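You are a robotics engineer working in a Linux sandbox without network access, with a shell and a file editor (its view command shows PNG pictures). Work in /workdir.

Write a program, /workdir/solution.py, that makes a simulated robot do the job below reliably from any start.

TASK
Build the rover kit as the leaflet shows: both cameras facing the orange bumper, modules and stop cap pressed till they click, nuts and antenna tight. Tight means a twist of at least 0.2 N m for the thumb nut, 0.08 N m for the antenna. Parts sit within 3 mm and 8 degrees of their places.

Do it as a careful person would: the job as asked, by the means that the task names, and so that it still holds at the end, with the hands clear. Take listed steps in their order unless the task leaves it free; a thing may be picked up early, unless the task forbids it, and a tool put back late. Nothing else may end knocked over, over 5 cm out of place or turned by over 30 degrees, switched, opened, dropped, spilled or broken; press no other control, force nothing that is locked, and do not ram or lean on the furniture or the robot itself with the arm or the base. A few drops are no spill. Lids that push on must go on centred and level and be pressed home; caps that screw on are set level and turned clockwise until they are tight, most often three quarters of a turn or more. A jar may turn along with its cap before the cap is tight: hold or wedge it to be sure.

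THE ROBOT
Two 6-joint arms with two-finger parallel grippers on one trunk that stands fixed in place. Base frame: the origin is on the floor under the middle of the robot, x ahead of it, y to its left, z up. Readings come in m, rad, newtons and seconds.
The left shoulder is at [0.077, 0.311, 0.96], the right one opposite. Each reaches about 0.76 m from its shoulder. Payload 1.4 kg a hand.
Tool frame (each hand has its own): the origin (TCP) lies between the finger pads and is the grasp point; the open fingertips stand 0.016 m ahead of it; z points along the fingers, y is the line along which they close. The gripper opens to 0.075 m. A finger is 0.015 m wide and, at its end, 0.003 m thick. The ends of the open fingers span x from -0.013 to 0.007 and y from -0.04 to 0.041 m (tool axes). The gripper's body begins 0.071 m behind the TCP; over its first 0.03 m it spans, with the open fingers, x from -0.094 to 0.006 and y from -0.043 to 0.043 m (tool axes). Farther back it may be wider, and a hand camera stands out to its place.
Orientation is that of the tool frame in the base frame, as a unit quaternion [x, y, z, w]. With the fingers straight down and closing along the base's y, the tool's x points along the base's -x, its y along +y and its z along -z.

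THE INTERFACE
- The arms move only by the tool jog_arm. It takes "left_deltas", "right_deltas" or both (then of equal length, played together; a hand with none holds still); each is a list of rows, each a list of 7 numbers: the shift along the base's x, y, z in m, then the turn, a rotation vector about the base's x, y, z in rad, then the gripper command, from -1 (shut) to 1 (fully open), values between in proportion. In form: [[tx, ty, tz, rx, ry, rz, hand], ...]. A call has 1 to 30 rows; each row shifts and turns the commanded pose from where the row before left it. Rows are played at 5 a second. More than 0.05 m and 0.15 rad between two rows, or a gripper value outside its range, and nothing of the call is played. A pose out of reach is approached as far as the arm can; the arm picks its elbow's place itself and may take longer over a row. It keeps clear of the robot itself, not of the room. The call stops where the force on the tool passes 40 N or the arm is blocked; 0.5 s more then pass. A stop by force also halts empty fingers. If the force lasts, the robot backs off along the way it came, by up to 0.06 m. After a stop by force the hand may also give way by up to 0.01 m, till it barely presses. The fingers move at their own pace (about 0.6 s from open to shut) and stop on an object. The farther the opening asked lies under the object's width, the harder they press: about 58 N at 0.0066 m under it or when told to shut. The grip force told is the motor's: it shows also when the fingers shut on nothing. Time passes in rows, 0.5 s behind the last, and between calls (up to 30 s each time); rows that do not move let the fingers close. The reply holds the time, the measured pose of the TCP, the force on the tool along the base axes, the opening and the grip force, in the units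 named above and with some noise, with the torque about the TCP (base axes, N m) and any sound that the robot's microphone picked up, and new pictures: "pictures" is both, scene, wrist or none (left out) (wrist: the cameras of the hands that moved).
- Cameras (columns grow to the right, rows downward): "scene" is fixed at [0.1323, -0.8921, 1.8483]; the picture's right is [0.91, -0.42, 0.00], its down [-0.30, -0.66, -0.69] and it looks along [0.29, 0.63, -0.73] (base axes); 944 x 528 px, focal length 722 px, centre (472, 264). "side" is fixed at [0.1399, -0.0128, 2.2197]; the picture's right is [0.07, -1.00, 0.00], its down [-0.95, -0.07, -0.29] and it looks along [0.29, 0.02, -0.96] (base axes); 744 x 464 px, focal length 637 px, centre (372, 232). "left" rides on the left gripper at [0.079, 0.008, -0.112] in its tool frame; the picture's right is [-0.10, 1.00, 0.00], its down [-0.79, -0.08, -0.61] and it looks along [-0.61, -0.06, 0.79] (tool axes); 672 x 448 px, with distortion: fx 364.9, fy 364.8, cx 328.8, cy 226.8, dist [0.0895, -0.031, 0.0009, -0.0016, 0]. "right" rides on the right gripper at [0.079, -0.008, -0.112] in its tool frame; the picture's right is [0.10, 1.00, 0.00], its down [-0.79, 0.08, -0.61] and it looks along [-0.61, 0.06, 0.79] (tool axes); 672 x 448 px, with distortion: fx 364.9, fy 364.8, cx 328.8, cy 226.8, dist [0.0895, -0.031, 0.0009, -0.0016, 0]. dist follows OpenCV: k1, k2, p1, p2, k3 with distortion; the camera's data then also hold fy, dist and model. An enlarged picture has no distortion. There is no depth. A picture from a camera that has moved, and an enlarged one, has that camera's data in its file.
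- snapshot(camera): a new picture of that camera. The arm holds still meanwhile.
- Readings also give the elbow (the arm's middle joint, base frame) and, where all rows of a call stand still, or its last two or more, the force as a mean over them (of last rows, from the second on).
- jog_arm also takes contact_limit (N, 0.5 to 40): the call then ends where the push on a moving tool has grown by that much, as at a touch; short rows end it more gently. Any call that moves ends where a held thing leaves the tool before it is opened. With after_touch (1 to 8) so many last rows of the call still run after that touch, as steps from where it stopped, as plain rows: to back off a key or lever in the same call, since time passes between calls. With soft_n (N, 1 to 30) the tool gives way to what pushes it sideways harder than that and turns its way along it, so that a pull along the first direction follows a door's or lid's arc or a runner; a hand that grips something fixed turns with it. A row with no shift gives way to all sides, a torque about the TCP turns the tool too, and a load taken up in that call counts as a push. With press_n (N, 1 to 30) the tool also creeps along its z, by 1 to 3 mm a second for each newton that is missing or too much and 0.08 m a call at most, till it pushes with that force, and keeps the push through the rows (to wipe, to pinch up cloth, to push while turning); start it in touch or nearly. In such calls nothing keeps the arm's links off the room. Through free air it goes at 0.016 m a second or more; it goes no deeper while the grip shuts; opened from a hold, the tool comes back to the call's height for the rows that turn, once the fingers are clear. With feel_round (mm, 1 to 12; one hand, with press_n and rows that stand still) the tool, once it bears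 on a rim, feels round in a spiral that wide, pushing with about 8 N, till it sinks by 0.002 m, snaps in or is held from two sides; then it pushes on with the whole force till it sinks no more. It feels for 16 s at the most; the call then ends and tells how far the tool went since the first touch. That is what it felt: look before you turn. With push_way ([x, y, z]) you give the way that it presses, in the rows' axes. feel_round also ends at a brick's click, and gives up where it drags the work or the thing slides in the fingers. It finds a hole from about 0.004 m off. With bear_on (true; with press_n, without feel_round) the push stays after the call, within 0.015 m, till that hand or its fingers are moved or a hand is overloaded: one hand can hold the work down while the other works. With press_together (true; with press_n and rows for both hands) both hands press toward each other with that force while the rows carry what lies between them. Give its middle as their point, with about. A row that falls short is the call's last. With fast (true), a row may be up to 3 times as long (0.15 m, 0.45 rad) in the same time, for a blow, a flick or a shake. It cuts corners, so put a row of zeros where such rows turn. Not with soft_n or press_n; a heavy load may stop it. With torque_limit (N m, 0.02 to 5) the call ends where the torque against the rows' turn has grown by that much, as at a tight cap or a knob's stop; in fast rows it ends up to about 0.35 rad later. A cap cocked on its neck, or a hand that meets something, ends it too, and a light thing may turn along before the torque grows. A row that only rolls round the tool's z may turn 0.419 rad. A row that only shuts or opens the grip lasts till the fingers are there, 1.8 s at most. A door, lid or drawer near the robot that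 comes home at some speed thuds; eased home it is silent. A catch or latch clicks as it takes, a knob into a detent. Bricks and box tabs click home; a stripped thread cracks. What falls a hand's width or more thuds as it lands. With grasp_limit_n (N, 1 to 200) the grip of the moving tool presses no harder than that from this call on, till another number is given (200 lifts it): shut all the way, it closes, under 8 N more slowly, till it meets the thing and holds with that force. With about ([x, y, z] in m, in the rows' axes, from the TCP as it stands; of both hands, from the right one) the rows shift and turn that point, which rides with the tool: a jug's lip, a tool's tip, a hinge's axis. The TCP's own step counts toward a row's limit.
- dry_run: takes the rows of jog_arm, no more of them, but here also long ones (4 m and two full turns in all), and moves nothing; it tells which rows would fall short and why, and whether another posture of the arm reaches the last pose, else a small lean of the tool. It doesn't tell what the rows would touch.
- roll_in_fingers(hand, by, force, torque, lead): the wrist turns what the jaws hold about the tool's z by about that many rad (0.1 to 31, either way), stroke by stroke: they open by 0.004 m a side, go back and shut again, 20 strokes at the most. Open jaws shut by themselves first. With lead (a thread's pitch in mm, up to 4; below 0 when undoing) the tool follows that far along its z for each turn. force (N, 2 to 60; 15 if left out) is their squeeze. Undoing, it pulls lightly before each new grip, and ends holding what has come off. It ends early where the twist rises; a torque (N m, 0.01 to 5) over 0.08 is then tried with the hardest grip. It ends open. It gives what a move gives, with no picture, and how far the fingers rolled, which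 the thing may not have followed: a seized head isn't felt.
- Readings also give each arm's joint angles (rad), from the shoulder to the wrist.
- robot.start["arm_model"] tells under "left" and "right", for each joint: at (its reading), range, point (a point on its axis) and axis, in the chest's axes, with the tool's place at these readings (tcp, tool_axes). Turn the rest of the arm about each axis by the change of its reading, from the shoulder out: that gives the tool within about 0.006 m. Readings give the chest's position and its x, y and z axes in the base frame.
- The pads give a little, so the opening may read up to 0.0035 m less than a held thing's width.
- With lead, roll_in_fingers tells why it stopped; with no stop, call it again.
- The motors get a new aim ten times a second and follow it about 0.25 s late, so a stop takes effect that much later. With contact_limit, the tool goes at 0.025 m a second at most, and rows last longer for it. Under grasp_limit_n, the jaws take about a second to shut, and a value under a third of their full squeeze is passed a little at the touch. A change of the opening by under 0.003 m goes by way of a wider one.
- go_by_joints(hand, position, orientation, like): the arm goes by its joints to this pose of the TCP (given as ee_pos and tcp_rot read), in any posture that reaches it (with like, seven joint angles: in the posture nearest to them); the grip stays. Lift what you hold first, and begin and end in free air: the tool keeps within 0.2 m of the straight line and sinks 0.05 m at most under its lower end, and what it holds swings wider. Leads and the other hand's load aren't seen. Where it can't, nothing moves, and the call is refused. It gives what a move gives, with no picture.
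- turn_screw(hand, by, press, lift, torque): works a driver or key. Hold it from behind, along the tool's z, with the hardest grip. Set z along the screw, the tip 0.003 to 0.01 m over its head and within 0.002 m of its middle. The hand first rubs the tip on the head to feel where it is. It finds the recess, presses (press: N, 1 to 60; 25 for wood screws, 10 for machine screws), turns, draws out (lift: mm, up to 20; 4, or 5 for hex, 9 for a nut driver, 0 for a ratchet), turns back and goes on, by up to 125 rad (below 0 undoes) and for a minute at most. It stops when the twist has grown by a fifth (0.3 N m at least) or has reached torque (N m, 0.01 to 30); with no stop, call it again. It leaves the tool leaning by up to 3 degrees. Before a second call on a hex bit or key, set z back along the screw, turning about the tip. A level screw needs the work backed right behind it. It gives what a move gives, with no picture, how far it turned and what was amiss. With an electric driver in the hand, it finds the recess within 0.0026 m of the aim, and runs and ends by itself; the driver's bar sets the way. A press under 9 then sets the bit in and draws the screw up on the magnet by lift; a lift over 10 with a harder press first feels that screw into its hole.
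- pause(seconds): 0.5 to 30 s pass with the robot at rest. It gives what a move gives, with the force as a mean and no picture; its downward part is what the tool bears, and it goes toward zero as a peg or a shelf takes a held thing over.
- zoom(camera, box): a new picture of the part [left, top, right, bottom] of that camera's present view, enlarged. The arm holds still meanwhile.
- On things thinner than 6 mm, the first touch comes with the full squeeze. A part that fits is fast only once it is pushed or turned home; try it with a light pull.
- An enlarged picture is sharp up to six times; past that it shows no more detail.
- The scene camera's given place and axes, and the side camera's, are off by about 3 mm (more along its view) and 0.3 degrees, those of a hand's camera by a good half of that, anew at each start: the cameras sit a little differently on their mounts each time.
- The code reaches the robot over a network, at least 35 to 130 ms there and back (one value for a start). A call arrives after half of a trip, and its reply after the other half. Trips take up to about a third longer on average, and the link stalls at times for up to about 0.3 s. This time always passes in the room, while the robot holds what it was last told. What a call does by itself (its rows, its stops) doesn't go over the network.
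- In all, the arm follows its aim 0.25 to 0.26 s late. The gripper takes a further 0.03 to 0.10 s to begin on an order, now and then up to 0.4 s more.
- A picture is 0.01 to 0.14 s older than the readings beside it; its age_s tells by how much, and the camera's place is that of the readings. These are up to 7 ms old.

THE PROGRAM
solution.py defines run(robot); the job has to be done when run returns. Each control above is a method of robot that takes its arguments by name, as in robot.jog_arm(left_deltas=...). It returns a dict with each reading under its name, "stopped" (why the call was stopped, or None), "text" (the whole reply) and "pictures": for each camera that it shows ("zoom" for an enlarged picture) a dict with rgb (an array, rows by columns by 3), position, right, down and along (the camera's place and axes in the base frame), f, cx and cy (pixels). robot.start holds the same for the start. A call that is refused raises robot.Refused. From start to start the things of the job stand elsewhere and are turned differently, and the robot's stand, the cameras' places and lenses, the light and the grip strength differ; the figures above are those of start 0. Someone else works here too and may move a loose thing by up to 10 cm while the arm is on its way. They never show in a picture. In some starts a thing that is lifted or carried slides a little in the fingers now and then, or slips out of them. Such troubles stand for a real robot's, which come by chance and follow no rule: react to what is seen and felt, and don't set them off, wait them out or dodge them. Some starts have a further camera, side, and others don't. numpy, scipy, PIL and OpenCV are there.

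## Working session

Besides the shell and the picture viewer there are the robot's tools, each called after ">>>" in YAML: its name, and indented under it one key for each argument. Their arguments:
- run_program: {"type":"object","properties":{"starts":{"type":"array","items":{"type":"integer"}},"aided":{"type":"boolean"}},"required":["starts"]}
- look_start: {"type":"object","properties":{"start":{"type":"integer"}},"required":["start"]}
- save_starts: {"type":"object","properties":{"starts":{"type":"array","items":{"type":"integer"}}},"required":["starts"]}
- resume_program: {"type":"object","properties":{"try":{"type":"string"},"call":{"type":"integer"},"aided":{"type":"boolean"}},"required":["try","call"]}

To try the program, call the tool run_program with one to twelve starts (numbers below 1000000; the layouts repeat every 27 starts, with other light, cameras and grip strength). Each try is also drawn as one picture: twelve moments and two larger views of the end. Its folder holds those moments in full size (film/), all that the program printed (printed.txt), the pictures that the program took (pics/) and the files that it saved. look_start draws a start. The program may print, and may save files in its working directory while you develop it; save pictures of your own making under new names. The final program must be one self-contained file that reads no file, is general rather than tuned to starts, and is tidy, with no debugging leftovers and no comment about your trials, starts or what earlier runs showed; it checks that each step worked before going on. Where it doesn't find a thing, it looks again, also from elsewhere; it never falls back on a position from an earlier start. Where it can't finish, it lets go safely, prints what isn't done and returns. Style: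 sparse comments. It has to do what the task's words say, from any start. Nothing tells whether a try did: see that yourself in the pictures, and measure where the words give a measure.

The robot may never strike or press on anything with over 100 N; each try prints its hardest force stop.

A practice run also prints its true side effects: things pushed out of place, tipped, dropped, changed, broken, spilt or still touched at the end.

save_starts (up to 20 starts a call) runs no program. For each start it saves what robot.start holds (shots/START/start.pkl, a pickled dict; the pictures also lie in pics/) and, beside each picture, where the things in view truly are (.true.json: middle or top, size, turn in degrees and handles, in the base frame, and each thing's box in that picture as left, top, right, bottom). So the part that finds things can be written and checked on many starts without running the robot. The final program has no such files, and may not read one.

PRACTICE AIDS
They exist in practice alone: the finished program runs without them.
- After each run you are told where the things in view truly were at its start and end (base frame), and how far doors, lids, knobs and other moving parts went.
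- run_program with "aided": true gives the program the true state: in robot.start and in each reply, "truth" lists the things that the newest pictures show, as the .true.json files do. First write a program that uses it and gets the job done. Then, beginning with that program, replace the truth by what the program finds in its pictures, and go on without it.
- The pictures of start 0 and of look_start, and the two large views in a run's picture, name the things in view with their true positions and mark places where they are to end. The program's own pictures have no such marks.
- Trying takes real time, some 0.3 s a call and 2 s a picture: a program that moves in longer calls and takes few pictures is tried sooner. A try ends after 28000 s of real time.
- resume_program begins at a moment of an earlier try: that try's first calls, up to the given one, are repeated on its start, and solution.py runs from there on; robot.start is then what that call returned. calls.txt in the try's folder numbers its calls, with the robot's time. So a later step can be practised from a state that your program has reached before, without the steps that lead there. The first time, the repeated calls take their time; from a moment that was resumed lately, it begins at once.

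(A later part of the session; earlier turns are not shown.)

```bash
cd /workdir; cat src/a_geom.py src/b_models.py
```

```text
"""Builds the rover kit: edge models are fitted to the pictures, and parts are set by sight and by feel."""
import re
from contextlib import suppress
from functools import cached_property, lru_cache

import cv2
import numpy as np
from scipy.sparse.csgraph import dijkstra
from scipy.spatial import ConvexHull
from scipy.spatial.distance import cdist
from scipy.spatial.transform import Rotation

MM = 0.001
DEG = np.pi / 180
UP = np.array([0.0, 0.0, 1.0])
BENCH = 0.74


# ---------------------------------------------------------------- poses

def turn(v):
    x, y, z = v
    a = np.sqrt(x * x + y * y + z * z)
    K = np.array([[0, -z, y], [z, 0, -x], [-y, x, 0]])
    if a < 1e-9:
        return np.eye(3) + K
    return np.eye(3) + np.sin(a) / a * K + (1 - np.cos(a)) / a ** 2 * K @ K


def rotvec(R):
    return Rotation.from_matrix(R).as_rotvec()


def pose(p=(0, 0, 0), R=None):
    T = np.eye(4)
    T[:3, 3] = p
    if R is not None:
        T[:3, :3] = R
    return T


def flat(x, y, z, yaw=0.0):
    return pose((x, y, z), turn((0, 0, yaw)))


def inv(T):
    return pose(-T[:3, :3].T @ T[:3, 3], T[:3, :3].T)


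def twist(d):
    return pose(d[:3], turn(d[3:]))


def untwist(T):
    return np.r_[T[:3, 3], rotvec(T[:3, :3])]


def apply(T, P):
    return np.asarray(P) @ T[:3, :3].T + T[:3, 3]


def shifted(T, d):
    return pose(T[:3, 3] + d, T[:3, :3])


def swung(T, centre, v):
    """T turned by the rotation vector v about a point."""
    return pose(centre, turn(v)) @ pose(-np.asarray(centre)) @ T


def between(A, B, s):
    return pose(A[:3, 3] + s * (B[:3, 3] - A[:3, 3]), turn(s * rotvec(B[:3, :3] @ A[:3, :3].T)) @ A[:3, :3])


def yaw_of(T):
    return np.arctan2(T[1, 0] - T[0, 1], T[0, 0] + T[1, 1])


def lean_of(T):
    return np.arccos(np.clip(T[2, 2], -1, 1))


def wrap(a, period=2 * np.pi):
    return (a + period / 2) % period - period / 2


def unit(v):
    return v / np.maximum(np.linalg.norm(v, axis=-1, keepdims=True), 1e-12)


def spread(side, up, lean, yaw):
    """Standard deviations of a pose, from mm and degrees."""
    return np.array([side * MM, side * MM, up * MM, lean * DEG, lean * DEG, yaw * DEG])


def adjoint(T):
    A = np.zeros((6, 6))
    A[:3, :3] = A[3:, 3:] = T[:3, :3]
    A[:3, 3:] = np.cross(T[:3, 3], T[:3, :3].T).T
    return A


class Frame:
    def __init__(self, local=None, parent=None):
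        self.local = np.eye(4) if local is None else local
        self.parent = parent
        self.gain = np.eye(6)

    @property
    def T(self):
        return self.local if self.parent is None else self.parent.T @ self.local

    def chain(self):
        return [self] + (self.parent.chain() if self.parent else [])

    def put(self, T):
        self.local = T if self.parent is None else inv(self.parent.T) @ T

    def nudge(self, d):
        self.local = self.local @ twist(d)


class Body(Frame):
    def __init__(self, name, model, local=None, parent=None):
        super().__init__(local, parent)
        self.name, self.model = name, model


class Belief:
    """One joint Gaussian over the errors of all frames: cameras, arms and parts."""

    def __init__(self):
        self.frames, self.P = [], np.zeros((0, 0))

    def at(self, frame):
        if frame not in self.frames:
            self.frames.append(frame)
            self.P = np.pad(self.P, (0, 6))
        i = 6 * self.frames.index(frame)
        return slice(i, i + 6)

    def loosen(self, frame, sigma, keep=1.0, axes=None):
        s = self.at(frame)
        self.P[s] *= keep
        self.P[:, s] *= keep
        self.widen([frame], np.diag(sigma) if axes is None else adjoint(inv(frame.T) @ axes) * sigma)

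    def widen(self, frames, A):
        """Adds independent errors; each column tells how one of them moves the frames."""
        s = np.r_[tuple(self.at(f) for f in frames)]
        self.P[np.ix_(s, s)] += A @ A.T

    def relative(self, frame, other):
        """Maps the errors of all frames to that of one frame as seen from another."""
        A, back = np.zeros((6, len(self.P))), inv(frame.T)
        for sign, end in ((1, frame), (-1, other)):
            for f in end.chain() if end else []:
                if f in self.frames:
                    A[:, self.at(f)] += sign * adjoint(back @ f.T) @ f.gain
        return A

    def doubt(self, frame, other):
        A = self.relative(frame, other)
        return np.sqrt(np.maximum(np.diag(A @ self.P @ A.T), 0))

    def attach(self, frame, parent):
        s, A, T = self.at(frame), self.relative(frame, parent), frame.T
        self.P[s] = A @ self.P
        self.P[:, s] = self.P @ A.T
        frame.parent = parent
        frame.put(T)

    def nudge(self, step):
        for frame, d in zip(self.frames, step.reshape(-1, 6)):
            frame.nudge(d)

    def know(self, frame, local, sigma):
        """Takes in that the frame has this place on its parent, within sigma along its own axes."""
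        s = self.at(frame)
        K = self.P[:, s] @ np.linalg.inv(self.P[s, s] + np.diag(sigma ** 2))
        self.nudge(K @ untwist(inv(frame.local) @ local))
        self.P = self.P - K @ self.P[s]
        self.P = (self.P + self.P.T) / 2

    def save(self):
        return self.P.copy(), [(f, dict(vars(f))) for f in self.frames]

    def restore(self, saved):
        self.P, self.frames = saved[0].copy(), [f for f, _ in saved[1]]
        for f, state in saved[1]:
            vars(f).update(state)


# ---------------------------------------------------------------- models (given in mm)

class Solid:
    def __init__(self, corners, colour):
        self.corners = np.asarray(corners, float) * MM
        hull = ConvexHull(self.corners)
        self.planes = hull.equations[np.unique(hull.equations.round(6), axis=0, return_index=True)[1]]
        self.rims = [np.delete(face, k) for i, face in enumerate(hull.simplices) for k, j in enumerate(hull.neighbors[i])
                     if i < j and hull.equations[i, :3] @ hull.equations[j, :3] < 0.9999]
        self.middle = (self.corners.min(0) + self.corners.max(0)) / 2
        self.radius = np.linalg.norm(self.corners - self.middle, axis=1).max()
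        self.tone = np.full(3, np.nan) if colour is None else tone_of(np.array(colour, np.float32))


def tone_of(rgb):
    return np.log(rgb.astype(np.float32) + 14)


class Model:
    """Convex solids that hide things, with the edges that a camera may see."""

    def __init__(self):
        self.solids, self.cones = [], []
        self.points, self.ways = np.zeros((0, 3)), np.zeros((0, 3))

    def hull(self, corners, colour):
        self.solids.append(Solid(corners, colour))
        self.corners = np.vstack([s.corners for s in self.solids])
        self.middle = (self.corners.min(0) + self.corners.max(0)) / 2
        self.radius = np.linalg.norm(self.corners - self.middle, axis=1).max()
        return self

    @cached_property
    def skin(self):
        """Points along the edges of the solids."""
        lines = [s.corners[pair] for s in self.solids for pair in s.rims]
        points = np.vstack([np.linspace(a, b, int(np.linalg.norm(b - a) / (3.5 * MM)) + 2) for a, b in lines])
        return points[np.unique(np.round(points / (2.5 * MM)), axis=0, return_index=True)[1]]

    def distance(self, points, most):
        points = points[np.all((points > self.corners.min(0) - most) & (points < self.corners.max(0) + most), 1)]
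        for s in self.solids if len(points) else []:
            near = points[((points - s.middle) ** 2).sum(1) < (s.radius + max(most, 0)) ** 2]
            if len(near):
                most = min(most, (near @ s.planes[:, :3].T + s.planes[:, 3]).max(1).min())
        return most

    def edge(self, points, ways):
        self.points = np.vstack([self.points, points * MM])
        self.ways = np.vstack([self.ways, unit(ways)])

    def line(self, a, b):
        a, b = np.array(a, float), np.array(b, float)
        n = max(1, int(np.linalg.norm(b - a) / 2 - 0.3))
        self.edge(a + (np.arange(n)[:, None] + 1) / (n + 1) * (b - a), np.tile(b - a, (n, 1)))

    def loop(self, corners):
        for a, b in zip(corners, corners[1:] + corners[:1]):
            self.line(a, b)

    def arc(self, x, y, z, r, start=0, end=360):
        n = max(16, int(r * (end - start) * DEG / 2))
        a = (start + (np.arange(n) + 0.5) / n * (end - start)) * DEG
        c, s = np.cos(a), np.sin(a)
        self.edge(np.c_[x + r * c, y + r * s, z + 0 * a], np.c_[-s, c, 0 * a])

    def lens(self, x, y, z, r):
        a = np.linspace(0, 2 * np.pi, max(16, int(np.pi * r)), endpoint=False)
        self.edge(np.c_[x + r * np.cos(a), y + 0 * a, z + r * np.sin(a)], np.c_[-np.sin(a), 0 * a, np.cos(a)])

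    def prism(self, outline, low, high, colour, edges='lhs'):
        for mark, z in (('l', low), ('h', high)):
            if mark in edges:
                self.loop([(x, y, z) for x, y in outline])
        if 's' in edges:
            for x, y in outline:
                self.line((x, y, low), (x, y, high))
        return self.hull([(x, y, z) for x, y in outline for z in (low, high)], colour)

    def box(self, x, y, long, wide, low, high, colour, edges='lhs'):
        return self.prism(oblong(x, y, long, wide), low, high, colour, edges)

    def tray(self, x, y, long, wide, wall, low, high, colour):
        for s in (-1, 1):
            self.box(x + s * (long - wall) / 2, y, wall, wide, low, high, colour, '')
            self.box(x, y + s * (wide - wall) / 2, long, wall, low, high, colour, '')
        for less in (0, 2 * wall):
            for z in (low, high):
                self.loop([(a, b, z) for a, b in oblong(x, y, long - less, wide - less)])
        for a, b in oblong(x, y, long, wide):
            self.line((a, b, low), (a, b, high))
        return self

    def drum(self, x, y, r, low, high, colour, edges='lhs', top=None):
        top = r if top is None else top
        a = np.arange(0, 2 * np.pi, np.pi / (24 if r > 40 else 10))
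        for mark, z, radius in (('l', low, r), ('h', high, top)):
            if mark in edges:
                self.arc(x, y, z, radius)
        if 's' in edges:
            self.cones.append(np.array([x, y, r, top, low, high]) * MM)
        return self.hull(np.vstack([np.c_[x + k * np.cos(a), y + k * np.sin(a), z + 0 * a]
                                    for k, z in ((r, low), (top, high))]), colour)

    def outline(self, eye):
        """Edge points and directions, with the silhouettes of round solids as seen from eye."""
        points, ways = [self.points], [self.ways]
        for x, y, r, top, low, high in self.cones:
            n = max(1, int((high - low) / (2 * MM) - 0.3))
            s = (np.arange(n) + 1) / (n + 1)
            at_eye = r + (top - r) * (eye[2] - low) / (high - low)
            c = at_eye / max(np.hypot(eye[0] - x, eye[1] - y), 1e-9)
            if abs(c) < 1:
                for side in (-1, 1):
                    a = np.arctan2(eye[1] - y, eye[0] - x) + side * np.arccos(c)
                    A = np.array([x + r * np.cos(a), y + r * np.sin(a), low])
                    B = np.array([x + top * np.cos(a), y + top * np.sin(a), high])
                    points.append(A + s[:, None] * (B - A))
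                    ways.append(np.tile(unit(B - A), (n, 1)))
        return np.vstack(points), np.vstack(ways)


def oblong(x, y, long, wide):
    return [(x + a * long / 2, y + b * wide / 2) for a, b in ((-1, -1), (1, -1), (1, 1), (-1, 1))]


def cast(bodies, eye, rays, inset=0.0):
    """Distance to the first solid along each ray, its tone and its number (-1: none)."""
    depth = np.full(len(rays), np.inf)
    tone = np.full((len(rays), 3), np.nan)
    which = np.full(len(rays), -1)
    for b, body in enumerate(bodies):
        T = body.T
        o, local = (eye - T[:3, 3]) @ T[:3, :3], rays @ T[:3, :3]
        m = body.model.middle - o
        if not np.any(m @ m - (local @ m) ** 2 < body.model.radius ** 2):
            continue
        for s, solid in enumerate(body.model.solids):
            m = solid.middle - o
            k = np.flatnonzero(m @ m - (local @ m) ** 2 < solid.radius ** 2)
            if not len(k):
                continue
            rate = local[k] @ solid.planes[:, :3].T
            rate[np.abs(rate) < 1e-12] = 1e-12
            t = -(solid.planes[:, :3] @ o + solid.planes[:, 3] + inset) / rate
            enter, leave = np.where(rate < 0, t, -np.inf).max(1), np.where(rate > 0, t, np.inf).min(1)
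            hit = (enter < leave) & (enter > 0) & (enter < depth[k])
            k = k[hit]
            depth[k], tone[k], which[k] = enter[hit], solid.tone, 100 * b + s
    return depth, tone, which


def clearance(movers, others, most=0.02):
    """The least distance between two sets of bodies, up to most."""
    others = [(b.model, b.T) for b in others]
    for body in movers:
        a, back = body.model, inv(body.T)
        for b, T in others:
            T = back @ T
            if np.linalg.norm(apply(T, b.middle) - a.middle) < a.radius + b.radius + most:
                most = b.distance(apply(inv(T), a.skin), most)
                if b.radius < 0.25:
                    most = a.distance(apply(T, b.skin), most)
    return most


BLACK, SLATE, WOOD, GREEN = (44, 46, 42), (81, 86, 81), (166, 140, 87), (140, 155, 125)
BRASS, ORANGE, BLUE, RED = (135, 105, 28), (175, 95, 30), (38, 68, 125), (155, 47, 38)
YELLOW, LEAF, WHITE, FINGER = (185, 160, 33), (52, 110, 63), (185, 190, 172), (52, 53, 47)
SILVER = (150, 154, 139)

POSTS = ((-74, -22), (74, -22), (0, 78))
POST_TOP = 160
MASS = {'driver': 0.035, 'battery': 0.105, 'short spacer': 0.012, 'plywood deck': 0.135, 'stereo camera': 0.075, 'computer': 0.08,
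        'long spacer': 0.02, 'top deck': 0.17, 'nut': 0.03, 'stop cap': 0.01, 'lidar': 0.08, 'antenna': 0.015, 'mast': 0.03}


def base_model():
    m = Model().drum(0, 0, 97.5, 16.4, 48.3, BLACK).tray(0, -35, 77, 45.4, 2.9, 48.3, 58.5, BLACK)
    m.box(0, 30, 31.3, 7.4, 48.3, 56.2, BLACK)
    rim = [(100.5 * np.cos(a), 100.5 * np.sin(a)) for a in np.linspace(-152, -28, 13) * DEG]
    m.prism(rim, 20.1, 40.5, ORANGE, '')
    for z in (20.1, 40.5):
        m.arc(0, 0, z, 100.5, -152, -28)
    for x, y in rim[::12]:
        m.line((x, y, 20.1), (x, y, 40.5))
    for x, y in POSTS:
        m.drum(x, y, 3.93, 48.3, 144, None, 's').drum(x, y, 3.8, 144, 157.5, None, 's')
        m.drum(x, y, 3.8, 157.5, POST_TOP, None, 'h', 2.5)
    return m


def deck_model(colour):
    m = Model().prism([(99.9 * np.cos(a), 99.9 * np.sin(a)) for a in (np.arange(8) + 0.5) * np.pi / 4], 0.1, 4.7, colour, 'lh')
    for x, y in POSTS:
        m.arc(x, y, 4.7, 4.6)
    return m


def kit_models():
    ply = deck_model(WOOD).tray(0, 20, 84, 58, 2.9, 4.7, 16.7, BLACK).box(0, -63.8, 23.4, 7.6, 4.7, 11.6, BLACK)
    top = deck_model(SLATE).drum(0, -40, 13.8, 4.7, 15.7, BLACK).drum(0, 26, 6.9, 4.7, 12, BLACK)
    top.tray(-46, 40, 21.5, 21.5, 2.9, 4.7, 22.4, BLACK)
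    top.drum(46, 40, 4.8, 4.7, 8.4, BRASS).drum(46, 40, 2.35, 8.4, 16, BRASS, 'hs')
    short, long = Model().drum(0, 0, 8.85, 0, 36, BLUE), Model().drum(0, 0, 8.85, 0, 50, None)
    short.arc(0, 0, 36, 4.3)
    long.arc(0, 0, 50, 4.3)
    nut = Model().drum(0, 0, 7.75, 0, 5.6, BRASS, 'ls').drum(0, 0, 12.6, 5.6, 16, BRASS)
    nut.arc(0, 0, 16, 3.9)
    stereo = Model().box(0, 0, 87.4, 23.4, 0.3, 25.7, SILVER).box(0, -12, 82, 0.6, 3.8, 22.2, BLACK, '')
    stereo.loop([(x, -12.3, z) for x, z in oblong(0, 13, 82, 18.4)])
    for x, r in ((-29.2, 6), (0, 3.3), (29.2, 6)):
        stereo.lens(x, -12.7, 13, r)
    mast = Model().box(0, 0, 13.4, 13.4, 0, 83, None, 'ls').box(0, 0, 39.4, 21.5, 83, 100.5, WHITE)
    mast.lens(0, -11.5, 91.5, 6.5)
    antenna = Model().drum(0, 0, 8.2, 0, 10.6, BRASS).drum(0, 0, 8.2, 10.6, 34, BLACK, 's')
    antenna.drum(0, 0, 8.2, 34, 39.5, BLACK, 's', 4.9).drum(0, 0, 4.9, 39.5, 87.5, BLACK, 'hs', 3.7)
    lidar = Model().drum(0, 0, 26.7, 0, 20, BLACK).drum(0, 0, 23.8, 20, 29.7, BLACK, 's').drum(0, 0, 25.2, 29.7, 36.1, BLUE)
    return {
        'base': base_model(), 'plywood deck': ply, 'top deck': top, 'short spacer': short, 'long spacer': long,
        'nut': nut, 'stereo camera': stereo, 'mast': mast, 'antenna': antenna, 'lidar': lidar,
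        'battery': Model().box(0, 0, 68, 36, 1, 25, YELLOW),
        'computer': Model().box(0, 0, 74.2, 48.2, 0.9, 25.1, LEAF),
        'driver': Model().box(0, 0, 49.4, 33.4, 0.3, 15.5, RED).box(0, 0, 26, 22, 15.5, 25, None, ''),
        'stop cap': Model().drum(0, 0, 10.6, 0, 11.8, YELLOW, 'ls').drum(0, 0, 14.6, 11.8, 20.5, RED, 'ls')
        .drum(0, 0, 14.6, 20.5, 22, RED, '', 10).drum(0, 0, 10, 22, 23, RED, '', 2),
        'rack': Model().box(0, 0, 374.3, 51.6, 0, 8, WOOD).tray(161.5, 0, 20.5, 20.5, 3, 8, 22.5, WOOD),
        'bars': Model().box(-45, 0, 9, 118, 0, 16, None, '').box(45, 0, 9, 118, 0, 16, None, ''),
    }


@lru_cache(None)
def gripper_model(opening, tips=True):
    m = Model()
    for s in (-1, 1):
        def at(x, y, z):
            return x, s * (opening / MM / 2 + y), z
        waist = [at(x, y, -12) for x in (7, -31) for y in (1, 7)]
        root = [at(x, y, -42) for x in (7, -60) for y in (2.3, 19.5)]
        if tips:
            m.hull([at(x, y, 16.5) for x in (7, -6) for y in (0, 3)] + waist, FINGER)
        m.hull(waist + root, FINGER)
        m.hull(root + [at(x, y, z) for x in (7, -94) for y in (3, 27) for z in (-54, -72)], FINGER)
    m.box(-44, 0, 102, 87, -87, -64, FINGER, '').drum(-44, 0, 29, -215, -87, FINGER, '')
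    camera = [(87 + 0.79 * a + 0.61 * b, y, -122.3 + 0.61 * a - 0.79 * b) for a, b in oblong(0, 0, 23, 23) for y in (-21, 21)]
    return m.box(30, 0, 100, 26, -130, -120, FINGER, '').hull(camera, FINGER)
```

```bash
cd /workdir; cat src/c_vision.py src/d_arm.py
```

```text
# ---------------------------------------------------------------- pictures and fitting

def camera_pose(pic):
    u, _, vt = np.linalg.svd(np.c_[pic['right'], pic['down'], pic['along']])
    return pose(pic['position'], u @ vt)


class View:
    """An enlarged picture (these have no distortion), and the frame of the camera that took it."""

    def __init__(self, pic, frame, gain=1.0):
        self.frame, self.f, self.rgb = frame, float(pic['f']), pic['rgb']
        self.centre = np.array([pic['cx'], pic['cy']]) - 0.5
        self.size = np.array(self.rgb.shape[1::-1])
        self.image = cv2.GaussianBlur(np.float32(self.rgb * np.float32(gain)), (0, 0), 0.6)
        self.slopes = {}

    def balance(self):
        """The gain that gives the bench its usual colour, or None if too little of it shows."""
        grid = np.stack(np.meshgrid(np.linspace(0.42, 0.8, 40), np.linspace(-0.5, 0.45, 90), [BENCH]), -1).reshape(-1, 3)
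        uv, z = self.project(grid)
        uv = uv[self.inside(uv) & (z > 0.05)]
        if len(uv) < 300:
            return None
        rgb = sample(self.image, uv[None])[0]
        t = tone_of(rgb)
        green = t[:, 1] - (t[:, 0] + t[:, 2]) / 2
        bench = (green > 0.05) & (green < 0.3) & (t.mean(1) > 4.3) & (t[:, 1] - t[:, 0] > -0.06)
        return (np.array(GREEN) / np.median(rgb[bench], 0)).astype(np.float32) if bench.sum() > 150 else None

    def project(self, X):
        c = apply(inv(self.frame.T), X)
        return self.f * c[..., :2] / np.maximum(c[..., 2:], 1e-3) + self.centre, c[..., 2]

    def rays(self, uv):
        return unit(np.c_[(uv - self.centre) / self.f, np.ones(len(uv))]) @ self.frame.T[:3, :3].T

    def inside(self, uv):
        return ((uv > 3) & (uv < self.size - 4)).all(-1)

    def slope(self, blur):
        if blur not in self.slopes:
            soft = cv2.GaussianBlur(tone_of(self.image), (0, 0), blur)
            self.slopes[blur] = [blur * 2.5 * g for g in np.gradient(soft, axis=(1, 0))]
        return self.slopes[blur]


def sample(image, uv):
    uv = uv.astype(np.float32)
    return cv2.remap(image, uv[..., 0], uv[..., 1], cv2.INTER_LINEAR, borderMode=cv2.BORDER_REPLICATE)


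def hue_first(d):
    """A difference of tones with its brightness, which shading changes, played down."""
    return d - 0.55 * d.mean(-1, keepdims=True)


def strength(step, expect):
    """From 0 to 1: how well steps of tone across edges agree with the expected ones."""
    size = np.linalg.norm(step, axis=-1)
    sure = np.clip((np.linalg.norm(expect, axis=-1) - 0.15) / 0.25, 0, 1)
    agree = np.clip(0.3 + (unit(hue_first(step)) * unit(expect)).sum(-1), 0.03, 1)
    return size ** 2 / (size ** 2 + (0.12 + 0.2 * sure) ** 2) * (0.6 * (1 - sure) + sure * agree)


class Edges:
    """The visible edge points of one body in one view."""

    def __init__(self, view, body, scene, gap=4.0):
        self.view, self.body = view, body
        T, eye = body.T, view.frame.T[:3, 3]
        P, W = body.model.outline(apply(inv(T), eye))
        X = apply(T, P)
        uv, z = view.project(X)
        along = view.project(X + MM * W @ T[:3, :3].T)[0] - uv
        scale = view.f * MM / np.maximum(z, 1e-3)
        length = np.linalg.norm(along, axis=1)
        keep = (z > 0.03) & view.inside(uv) & (length > 0.15 * scale)
        share = np.cumsum(np.where(keep, np.minimum(1, 2 * length / gap), 0))
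        keep &= np.diff(np.floor(np.r_[0, share + 1e-6])) > 0
        self.points = P[keep]
        if not keep.any():
            return
        uv, scale, along = uv[keep], scale[keep], unit(along[keep])
        normal = along[:, ::-1] * (-1, 1)
        others = [b for b in scene if b is not body] + [body]
        seen = cast(others, eye, view.rays(uv), 0.25 * MM)[0] > np.linalg.norm(X[keep] - eye, axis=1) - 0.2 * MM
        self.points, uv, self.normal, self.scale = self.points[seen], uv[seen], normal[seen], scale[seen]
        aside = self.normal * np.maximum(1.0, 0.6 * self.scale)[:, None]
        rays = view.rays(np.vstack([uv - aside, uv + aside]))
        _, tone, which = cast(others, eye, rays)
        ground = eye + rays * ((BENCH - eye[2]) / np.minimum(rays[:, 2], -1e-6))[:, None]
        tone[(which < 0) & (ground[:, 0] > 0.4) & (ground[:, 0] < 0.8)] = tone_of(np.array(GREEN))
        n = len(uv)
        self.expect = hue_first(np.nan_to_num(tone[n:] - tone[:n]))
        self.border = which[:n] != which[n:]

    def __len__(self):
        return len(self.points)

    def place(self):
        return self.view.project(apply(self.body.T, self.points))[0]

    def jacobian(self):
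        """How the points move in the picture with a twist of the body: n x 2 x 6."""
        T = inv(self.view.frame.T) @ self.body.T
        c = apply(T, self.points)
        a = self.view.f / c[:, 2, None, None] * (T[:2, :3] - (c[:, :2] / c[:, 2:])[:, :, None] * T[2, :3])
        return np.concatenate([a, np.cross(self.points[:, None], a)], axis=2)

    def measure(self, reach):
        """Notes the likeliest edges within reach pixels across each point."""
        self.start = self.place()
        s = np.arange(-reach - 2, reach + 3.0)
        line = self.start[:, None] + s[:, None] * self.normal[:, None]
        along = (self.normal[:, ::-1] * (1, -1))[:, None]
        rgb = sum(sample(self.view.image, line + k * along) for k in (-1.5, 0, 1.5)) / 3
        tone = tone_of(rgb)
        good = strength(tone[:, 2:] - tone[:, :-2], self.expect[:, None] * 0.999)[:, 1:-1]
        rise = np.linalg.norm(rgb[:, 2:] - rgb[:, :-2], axis=2)
        a, b, c = rise[:, :-2], rise[:, 1:-1], rise[:, 2:]
        good = np.where((b >= a) & (b > c) & self.view.inside(line[:, 2:-2]), good, 0)
        where = s[2:-2] + 0.5 * (a - c) / np.minimum(a - 2 * b + c, -1e-6)
        best = np.argsort(-good, axis=1)[:, :5]
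        self.found, self.good = np.take_along_axis(where, best, 1), np.take_along_axis(good, best, 1)

    def match(self, slack):
        """Offsets to the measured edges, how far each is believed, and their noise."""
        noise = np.hypot(0.5, 0.25 * self.scale)
        d = self.found - ((self.place() - self.start) * self.normal).sum(1)[:, None]
        w = self.good * np.exp(-0.5 * np.minimum(d ** 2 / (noise ** 2 + slack ** 2)[:, None], 60))
        total = w.sum(1)
        return (w * d).sum(1) / (total + 1e-12), total / (total + 0.12), noise

    def evidence(self, slack):
        """Information on the body's pose, capped for the errors that all of its edges share."""
        d, weight, noise = self.match(slack)
        J = (self.jacobian() * self.normal[:, :, None]).sum(1)
        w = 0.3 * weight / (noise ** 2 + 0.3 * slack ** 2)
        H, g = J.T @ (w[:, None] * J), J.T @ (w * d)
        middle = self.points.mean(0)
        sight = apply(inv(self.body.T), self.view.frame.T[:3, 3]) - middle
        size = np.ptp(self.points, axis=0).max() + 5 * MM
        bias = 0.06 * MM + 0.1 * MM / self.scale.mean()
        A = adjoint(pose(middle)) * np.r_[[bias] * 3, [2 * bias / size] * 3]
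        depth = np.r_[sight, 0, 0, 0] * 2 * bias / size
        cap = np.linalg.inv(np.eye(6) + H @ (A @ A.T + np.outer(depth, depth)))
        return cap @ H, cap @ g

    def support(self):
        return self.match(0.6)[1]


def search(belief, edges, tries=1200):
    """Coarse alignment: draws errors in the directions that show most, and keeps to the best."""
    stride = max(1, sum(map(len, edges)) // 250)
    moves = [e.jacobian()[::stride] @ belief.relative(e.body, e.view.frame) for e in edges]
    total = sum(map(len, moves))
    J = np.concatenate(moves).reshape(2 * total, -1) / np.sqrt(total)
    size, ways = np.linalg.eigh(J @ belief.P @ J.T)
    main = np.flatnonzero(size > 1.2 ** 2)[-7:]
    if size[-1] < 2.5 ** 2:
        return np.zeros(len(belief.P))
    basis = belief.P @ J.T @ ways[:, main] / np.sqrt(size[main])
    moves = [m @ basis for m in moves]
    rng = np.random.default_rng(0)
    draws, width = 1.3 * rng.normal(size=(tries * len(main) // 6, len(main))), 1.0
    draws[0] = 0
    for _ in range(5):
        score = -0.002 * (draws ** 2).sum(1)
        for e, m in zip(edges, moves):
            normal = e.normal[::stride]
            reach = width * np.sqrt((m ** 2).sum((1, 2)).mean())
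            blur = min((1.5, 2.5, 4.0, 6.0), key=lambda b: abs(b - reach / 5))
            uv = e.place()[::stride] + (draws @ m.reshape(-1, len(main)).T).reshape(len(draws), -1, 2)
            gx, gy = (sample(g, uv) for g in e.view.slope(blur))
            across = gx * normal[:, :1] + gy * normal[:, 1:]
            skew = np.abs(gx * normal[:, 1:] - gy * normal[:, :1]).sum(-1) / (np.abs(across).sum(-1) + 1e-3)
            score += (strength(across, e.expect[::stride]) / (1 + 4 * skew ** 2) * e.view.inside(uv)).sum(1) / total
        best = draws[np.argsort(-score)[:12]]
        width *= 0.5
        n = 50 * len(main)
        draws = best[rng.integers(0, 12, n)] + rng.normal(size=(n, len(main))) * width * 0.6
        draws[:12] = best
    return basis @ best[0]


def fit(belief, views, bodies, scene, tries=1200):
    """Updates the belief so that the bodies' edges lie on those in the views; returns the edges."""
    def gather():
        return [e for e in (Edges(v, b, scene) for v in views for b in bodies) if len(e) > 5]

    edges = gather()
    if not edges:
        return []
    P, x = belief.P, search(belief, edges, tries)
    belief.nudge(x)
    for span in (8, 4):
        edges = gather() if x.any() else edges
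        for e in edges:
            e.measure(span)
        maps = [belief.relative(e.body, e.view.frame) for e in edges]
        for slack in np.geomspace(span / 2.5, 0.4, 5):
            H, g = np.zeros_like(P), np.zeros(len(P))
            for e, A in zip(edges, maps):
                h, b = e.evidence(slack)
                H += A.T @ h @ A
                g += A.T @ b
            s = np.flatnonzero(np.diag(H))
            K = P[:, s] @ np.linalg.inv(np.eye(len(s)) + H[np.ix_(s, s)] @ P[np.ix_(s, s)])
            step = K @ (g + H @ x)[s] - x
            belief.nudge(step)
            x = x + step
    P = P - K @ H[s] @ P
    belief.P = (P + P.T) / 2
    return edges


def support(edges, body=None):
    """The share of outline points that lie on an edge of the picture, and their number."""
    values = [e.support()[e.border] for e in edges if body is None or e.body is body]
    values = np.concatenate(values) if values else np.zeros(0)
    return (values.mean() if len(values) else 0.0), len(values)


class Camera:
    def __init__(self, name, pic, frame):
        self.name, self.frame, self.f = name, frame, pic['f']
        self.centre, self.size = np.array([pic['cx'], pic['cy']]), np.array(pic['rgb'].shape[1::-1])
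        self.dist, self.gain = pic.get('dist', (0, 0)), None

    def box(self, point, size):
        """The part of the picture that shows a ball of this size round a point."""
        c = apply(inv(self.frame.T), point)
        xy = c[:2] / max(c[2], 0.02)
        r = min(xy @ xy, 1.5)
        half = self.size / 2 / np.clip(self.size[1] * max(c[2], 0.02) / (self.f * size), 1, 6)
        uv = np.clip(self.centre + self.f * xy * (1 + self.dist[0] * r + self.dist[1] * r * r), half, self.size - half)
        return [int(round(x)) for x in (*(uv - half), *(uv + half))]


# ---------------------------------------------------------------- finding things on the bench

ROUND = ('short spacer', 'long spacer', 'nut', 'lidar', 'stop cap', 'antenna')
CELL = 2.5 * MM
PLAN = np.stack(np.meshgrid(np.arange(0.33, 0.88, CELL), np.arange(-0.56, 0.58, CELL), indexing='ij'), -1)

# colour, its tolerance in hue and brightness, the height, length and width (mm; no width: round) of its face, its foot
LOOKS = {
    'base': (BLACK, 0.10, 0.36, 45, 190, None, 0),
    'plywood deck': (WOOD, 0.12, 0.3, 21, 185, None, 16),
    'top deck': (SLATE, 0.07, 0.18, 21, 185, None, 16),
    'rack': (WOOD, 0.14, 0.35, 8, 380, 48, 0),
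    'battery': (YELLOW, 0.25, 0.35, 26, 70, 38, 0),
    'computer': (LEAF, 0.16, 0.45, 26, 76, 50, 0),
    'driver': (RED, 0.3, 0.45, 16, 50, 34, 0),
    'stereo camera': (SILVER, 0.045, 0.9, 26, 88, 24, 0),
    'lidar': (BLUE, 0.22, 0.45, 42, 48, None, 0),
    'stop cap': (RED, 0.3, 0.45, 20, 31, None, 0),
    'nut': (BRASS, 0.25, 0.45, 16, 26, None, 0),
    'short spacer': (BLUE, 0.25, 0.5, 28, 20, None, 0),
    'long spacer': (SILVER, 0.06, 0.5, 42, 20, None, 0),
    'antenna': (BLACK, 0.12, 0.35, 25, 18, None, 0),
    'mast': (WHITE, 0.06, 0.25, 100, 40, 22, 0),
}


def likeness(tone, name):
    colour, hue, light = LOOKS[name][:3]
    d = tone - tone_of(np.array(colour))
    level = d.mean(-1)
    return np.exp(-0.5 * (((d - level[..., None]) ** 2).sum(-1) / hue ** 2 + (level / light) ** 2))


def candidates(views, name, known, level, count=8):
    """Poses on a level surface where colour and outline suit the thing and no known part shows, best first."""
    height, long, wide, foot = LOOKS[name][3:]
    X = np.dstack([PLAN, np.full(PLAN.shape[:2], level + height * MM)])
    like = np.zeros(PLAN.shape[:2], np.float32)
    for view in views:
        uv, z = view.project(X)
        seen = view.inside(uv) & (z > 0.05)
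        like[seen] = likeness(tone_of(sample(view.image, uv)), name)[seen]
        seen &= like > 0.03
        eye, rays = view.frame.T[:3, 3], view.rays(uv[seen])
        like[seen] *= eye[2] + cast(known, eye, rays, -MM)[0] * np.minimum(rays[:, 2], -1e-6) < level + 2 * MM
    n = int((long / 2 + 30) * MM / CELL)
    a, b = np.mgrid[-n:n + 1, -n:n + 1] * CELL / MM
    yaws = np.radians(np.arange(-180, 0, 3 if name == 'rack' else 10) if wide else [-90])
    yaws = yaws[np.abs(yaws + np.pi / 2) < 0.5] if name == 'rack' else yaws
    scores = []
    for yaw in yaws:
        u, v = a * np.cos(yaw) + b * np.sin(yaw), b * np.cos(yaw) - a * np.sin(yaw)
        out = np.maximum(np.abs(u) - long / 2, np.abs(v) - wide / 2) if wide else np.hypot(u, v) - long / 2
        inner, ring = out < 0, (out > 2) & (out < 22)
        scores.append(cv2.filter2D(like.astype(np.float32), -1, (inner / inner.sum() - ring / ring.sum()).astype(np.float32)))
    best, at = np.max(scores, 0) * np.where((PLAN[..., 0] < 0.81) & (PLAN[..., 1] > -0.43), 1, 0.3), np.argmax(scores, 0)
    found = []
    for _ in range(count):
        i, j = np.unravel_index(np.argmax(best), best.shape)
        if best[i, j] < 0.06:
            break
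        found.append(flat(*PLAN[i, j], level + foot * MM, yaws[at[i, j]]))
        best[np.linalg.norm(PLAN - PLAN[i, j], axis=2) < min(0.75 * long, 60) * MM] = 0
    return found


# ---------------------------------------------------------------- the arms

# With all joints at zero the upper arm stands upright and the fingers point ahead.
JOINT_STEPS = np.array([[0, 0, 0], [0.02, 0, 0], [0, 0, 0.264], [0.245, 0, 0.06], [0.0739, 0, 0], [0, 0, 0]])
JOINT_AXES = np.array([[0, 0, 1], [0, 1, 0], [0, 1, 0], [0, 1, 0], [0, 0, 1], [1, 0, 0]], float)
AHEAD = np.array([[0, 0, 1], [0, 1, 0], [-1, 0, 0]], float)
WRIST = np.array([-0.044, 0, -0.1664])
LOWEST = np.array([-1.6, -1.535, -1.25, -1.535, -1.535, -2.059])
HIGHEST = np.array([1.6, 2.059, 1.483, 1.535, 1.535, 2.059])
STIFFNESS = np.array([80, 80, 80, 10, 10, 10.0])
FRICTION = np.array([2.0, 7.2, 4.5, 4.4, 3.2, 3.0]) * 1e-3
FLEX = np.array([0, 1.0, 0.5, 4.5, 8.5, 0]) * 1e-3
OFFSETS = np.array([8, 8, 10, 32, 28, 65]) * 1e-3
USUAL = np.array([0, 0.75, -0.3, 1.12, 0, 0])
PLAY = 2.1e-3
OPEN = 0.075
MOST_OFF = spread(8, 12, 1.5, 1.5)
LIMBS = (Model().box(0, 0, 80, 90, -40, 305, FINGER, ''),
         Model().hull([(x, y, z + h) for x, z in ((-40, 20), (275, 60)) for y in (-35, 35) for h in (-35, 35)], FINGER),
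         Model().box(38, 0, 135, 70, -30, 75, FINGER, ''))


def aim(heading, tilt, roll=0.0):
    """Tool orientation: fingers tilted from straight down toward a heading, then rolled."""
    return turn((0, 0, heading)) @ turn((0, np.pi / 2 - tilt, 0)) @ AHEAD @ turn((0, 0, roll))


def links(q):
    """The frame of each link at its joint, from the arm's root."""
    T, frames = np.eye(4), []
    for step, axis, angle in zip(JOINT_STEPS, JOINT_AXES, q):
        T = T @ pose(step, turn(axis * angle))
        frames.append(T)
    return np.array(frames)


def forward(q):
    """The tool's pose, and each joint's point and axis."""
    frames = links(q)
    return frames[-1] @ pose(-AHEAD @ WRIST, AHEAD), frames[:, :3, 3], np.einsum('nij,nj->ni', frames[:, :3, :3], JOINT_AXES)


def jacobian(q):
    T, points, axes = forward(q)
    return np.vstack([np.cross(axes, T[:3, 3] - points).T, axes.T])


def inverse(T):
    """Joint angles with the elbow up; it is straight for a pose out of reach."""
    w = apply(T, WRIST)
    heading = np.arctan2(w[1], w[0])
    R = turn((0, 0, -heading)) @ T[:3, :3] @ AHEAD.T
    pitch, side = np.arctan2(-R[2, 0], R[0, 0]), np.arcsin(np.clip(R[1, 0], -1, 1))
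    pitch += 2 * np.pi * (pitch < -np.pi / 2)
    r, z = np.hypot(w[0], w[1]) - 0.02 - 0.0739 * np.cos(pitch), w[2] + 0.0739 * np.sin(pitch)
    upper, fore = 0.264, np.hypot(0.245, 0.06)
    c = (r * r + z * z - upper ** 2 - fore ** 2) / (2 * upper * fore)
    bend = np.arccos(np.clip(c, -1, 1))
    shoulder = np.arctan2(r, z) - np.arctan2(fore * np.sin(bend), upper + fore * np.cos(bend))
    elbow = bend - np.arctan2(0.245, 0.06)
    return np.array([heading, shoulder, elbow, pitch - shoulder - elbow, side, np.arctan2(-R[1, 2], R[1, 1])])


def sag(q):
    T, points, axes = forward(q)
    return FLEX * (np.cross(apply(T, (-0.035, 0, -0.1)) - points, -7.85 * UP) * axes).sum(1)


def gap(A, B):
    """The shift and the rotation vector, in base axes, that lead from one pose to another."""
    return np.r_[B[:3, 3] - A[:3, 3], rotvec(B[:3, :3] @ A[:3, :3].T)]


def displaced(T, d):
    return pose(T[:3, 3] + d[:3], turn(d[3:]) @ T[:3, :3])


def steps(A, B, step, angle=0.12):
    d = gap(A, B)
    n = int(max(1, np.ceil(np.linalg.norm(d[:3]) / step), np.ceil(np.linalg.norm(d[3:]) / angle)))
    return [between(A, B, (i + 1) / n) for i in range(n)]


class Flange(Frame):
    """The tool's place by the joints; its errors are the joints' offsets."""

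    def __init__(self, root):
        super().__init__(parent=root)
        self.offsets = np.zeros(6)

    def bend(self, angles):
        self.angles = angles
        self.local = forward(angles + self.offsets)[0]
        self.gain = adjoint(pose(R=self.local[:3, :3].T)) @ jacobian(angles + self.offsets)

    def nudge(self, d):
        self.offsets = self.offsets + d
        self.bend(self.angles)


class Hand:
    def __init__(self, side, start, belief):
        self.side, self.belief, self.sign = side, belief, 1 if side == 'left' else -1
        self.origin = pose(np.array(start['chest position']) + (0.06, 0.3 * self.sign, 0))
        self.root = Frame(self.origin.copy())
        self.flange = Flange(self.root)
        self.tool = Body('gripper', None, parent=self.flange)
        self.q, self.play, self.held, self.span = None, 0.0, None, 0.0
        self.note(start)
        self.mount = inv(self.origin @ forward(self.q)[0]) @ camera_pose(start['pictures'][side])
        self.camera = Frame(self.mount.copy(), self.tool)
        self.grip = OPEN
        self.stopped()
        self.mistrust(1)
        belief.loosen(self.camera, spread(1.5, 1.5, 0.18, 0.18))
        belief.loosen(self.tool, spread(0.4, 0.4, 0.12, 0.12))

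    @property
    def T(self):
        return self.tool.T

    def mistrust(self, scale):
        """Allows for offsets in the joints. They turn the tool, but hardly shift it in the usual posture."""
        A = np.diag(OFFSETS * (1, 1, 1, scale, scale, scale ** 0.5))
        self.belief.widen([self.root, self.flange], np.vstack([-jacobian(USUAL)[:3] @ A, np.zeros((3, 6)), A]))
        self.belief.loosen(self.root, spread(2.5 * scale, 2 * scale, 0.5, 0.2), axes=self.origin @ pose(forward(USUAL)[0][:3, 3]))

    def note(self, reply):
        """Takes in the readings; the pose refines the coarser joint angles."""
        def read(name):
            return np.array(reply[f'{self.side}_{name}'])

        q = read('joint angles')[[0, 1, 3, 4, 5, 6]] - (0, 0, np.pi / 2, 0, np.pi / 2, 0)
        q *= (-self.sign, 1, 1, 1, self.sign, -self.sign)
        weight = np.array([5, 5, 5, 0.4, 0.4, 0.4])
        J = weight[:, None] * jacobian(q)
        d = gap(self.origin @ forward(q)[0], pose(read('ee_pos'), Rotation.from_quat(read('tcp_rot')).as_matrix()))
        self.moved(q + np.linalg.solve(J.T @ J + np.eye(6), J.T @ (weight * d)))
        self.width = float(read('grip_width'))
        self.tool.model = gripper_model(round(self.width, 3))

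    def moved(self, q):
        if self.q is not None:
            self.play = np.clip(self.play - (q - self.q)[0], -PLAY, PLAY)
            way = np.abs(q - self.q).max()
            if way > 0.003:
                keep = np.exp(-way / 0.6)
                self.tool.local = twist(keep * untwist(self.tool.local))
                self.belief.loosen(self.tool, np.sqrt(1 - keep ** 2) * spread(0.5, 0.5, 0.12, 0.12), keep)
                self.belief.loosen(self.tool, np.r_[np.zeros(5), 0.3 * PLAY], axes=self.origin)
        self.q = q
        self.flange.bend(q + sag(q) + (self.play, 0, 0, 0, 0, 0))

    def joints(self, T):
        """The joint angles that truly put the tool there, and the room left to their limits."""
        true = inverse(inv(self.root.T) @ T @ inv(self.tool.local))
        q = true - self.flange.offsets
        q = q - sag(q)
        return q, min((q - LOWEST).min(), (HIGHEST - q).min(), true[2] - LOWEST[2]) - 0.02

    def shape(self, T=None, width=None):
        """The arm and what it holds as solids: as it stands, or with the tool at T."""
        q = self.q if T is None else self.joints(T)[0]
        T = self.T if T is None else T
        bodies = [Body('gripper', gripper_model(round(self.width if width is None else width, 3)), T)]
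        bodies += [Body('limb', m, self.origin @ frame) for m, frame in zip(LIMBS, links(q)[1:])]
        return bodies + ([Body(self.held.name, self.held.model, T @ self.held.local)] if self.held else [])

    def orders(self, path, push=None, paced=True):
        """Poses to command along a path, ahead of it by friction, by play and by what loads (force, torque) bend."""
        last, play, orders = self.q + (self.play, 0, 0, 0, 0, 0), self.play, []
        for T, load in zip(path, np.broadcast_to(0.0 if push is None else push, (len(path), 6))):
            q = self.joints(T)[0]
            if self.held:
                weight = 9.81 * MASS[self.held.name] * UP
                load = load + np.r_[weight, np.cross(apply(T @ self.held.local, self.held.model.middle) - T[:3, 3], weight)]
            self.lead = np.clip(self.lead + (q - last) / 0.001, -1, 1)
            play = np.clip(play - (q - last)[0] * PLAY / 0.001, -PLAY, PLAY)
            self.aimed = q - (play, 0, 0, 0, 0, 0)
            ahead = self.aimed + self.lead * FRICTION + jacobian(q).T @ load / STIFFNESS
            # An outstretched arm sways if its elbow has to hurry.
            n = 1 + int(paced * abs(q - last)[2] / np.interp(min(q[2], last[2]), (-0.85, -0.2), (0.055, 0.25)))
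            orders += [displaced(forward(ahead + (last - q) * i / n)[0], -self.offset) for i in range(n)][::-1]
            last = q
        return orders

    def rows(self, orders):
        """Rows for a list of poses to command; a number among them sets the grip."""
        rows = []
        for order in orders:
            if np.isscalar(order):
                self.grip, order = order, self.order
            d = gap(self.order, order)
            n = int(max(1, np.ceil(np.linalg.norm(d[:3]) / 0.0495), np.ceil(np.linalg.norm(d[3:]) / 0.148)))
            rows += [[*map(float, d / n), float(np.clip(2 * self.grip / OPEN - 1, -1, 1))]] * n
            self.order = order
        return rows

    def learn(self):
        """After a move through free air: how far the tool comes to rest off its orders."""
        miss = gap(forward(self.aimed)[0], forward(self.q)[0])
        self.offset = np.clip(self.offset + np.interp(self.q[2], (-1.05, -0.75), (0.15, 0.45)) * miss, -MOST_OFF, MOST_OFF)

    def stopped(self):
        self.order, self.offset, self.lead = forward(self.q)[0], np.zeros(6), np.zeros(6)
```

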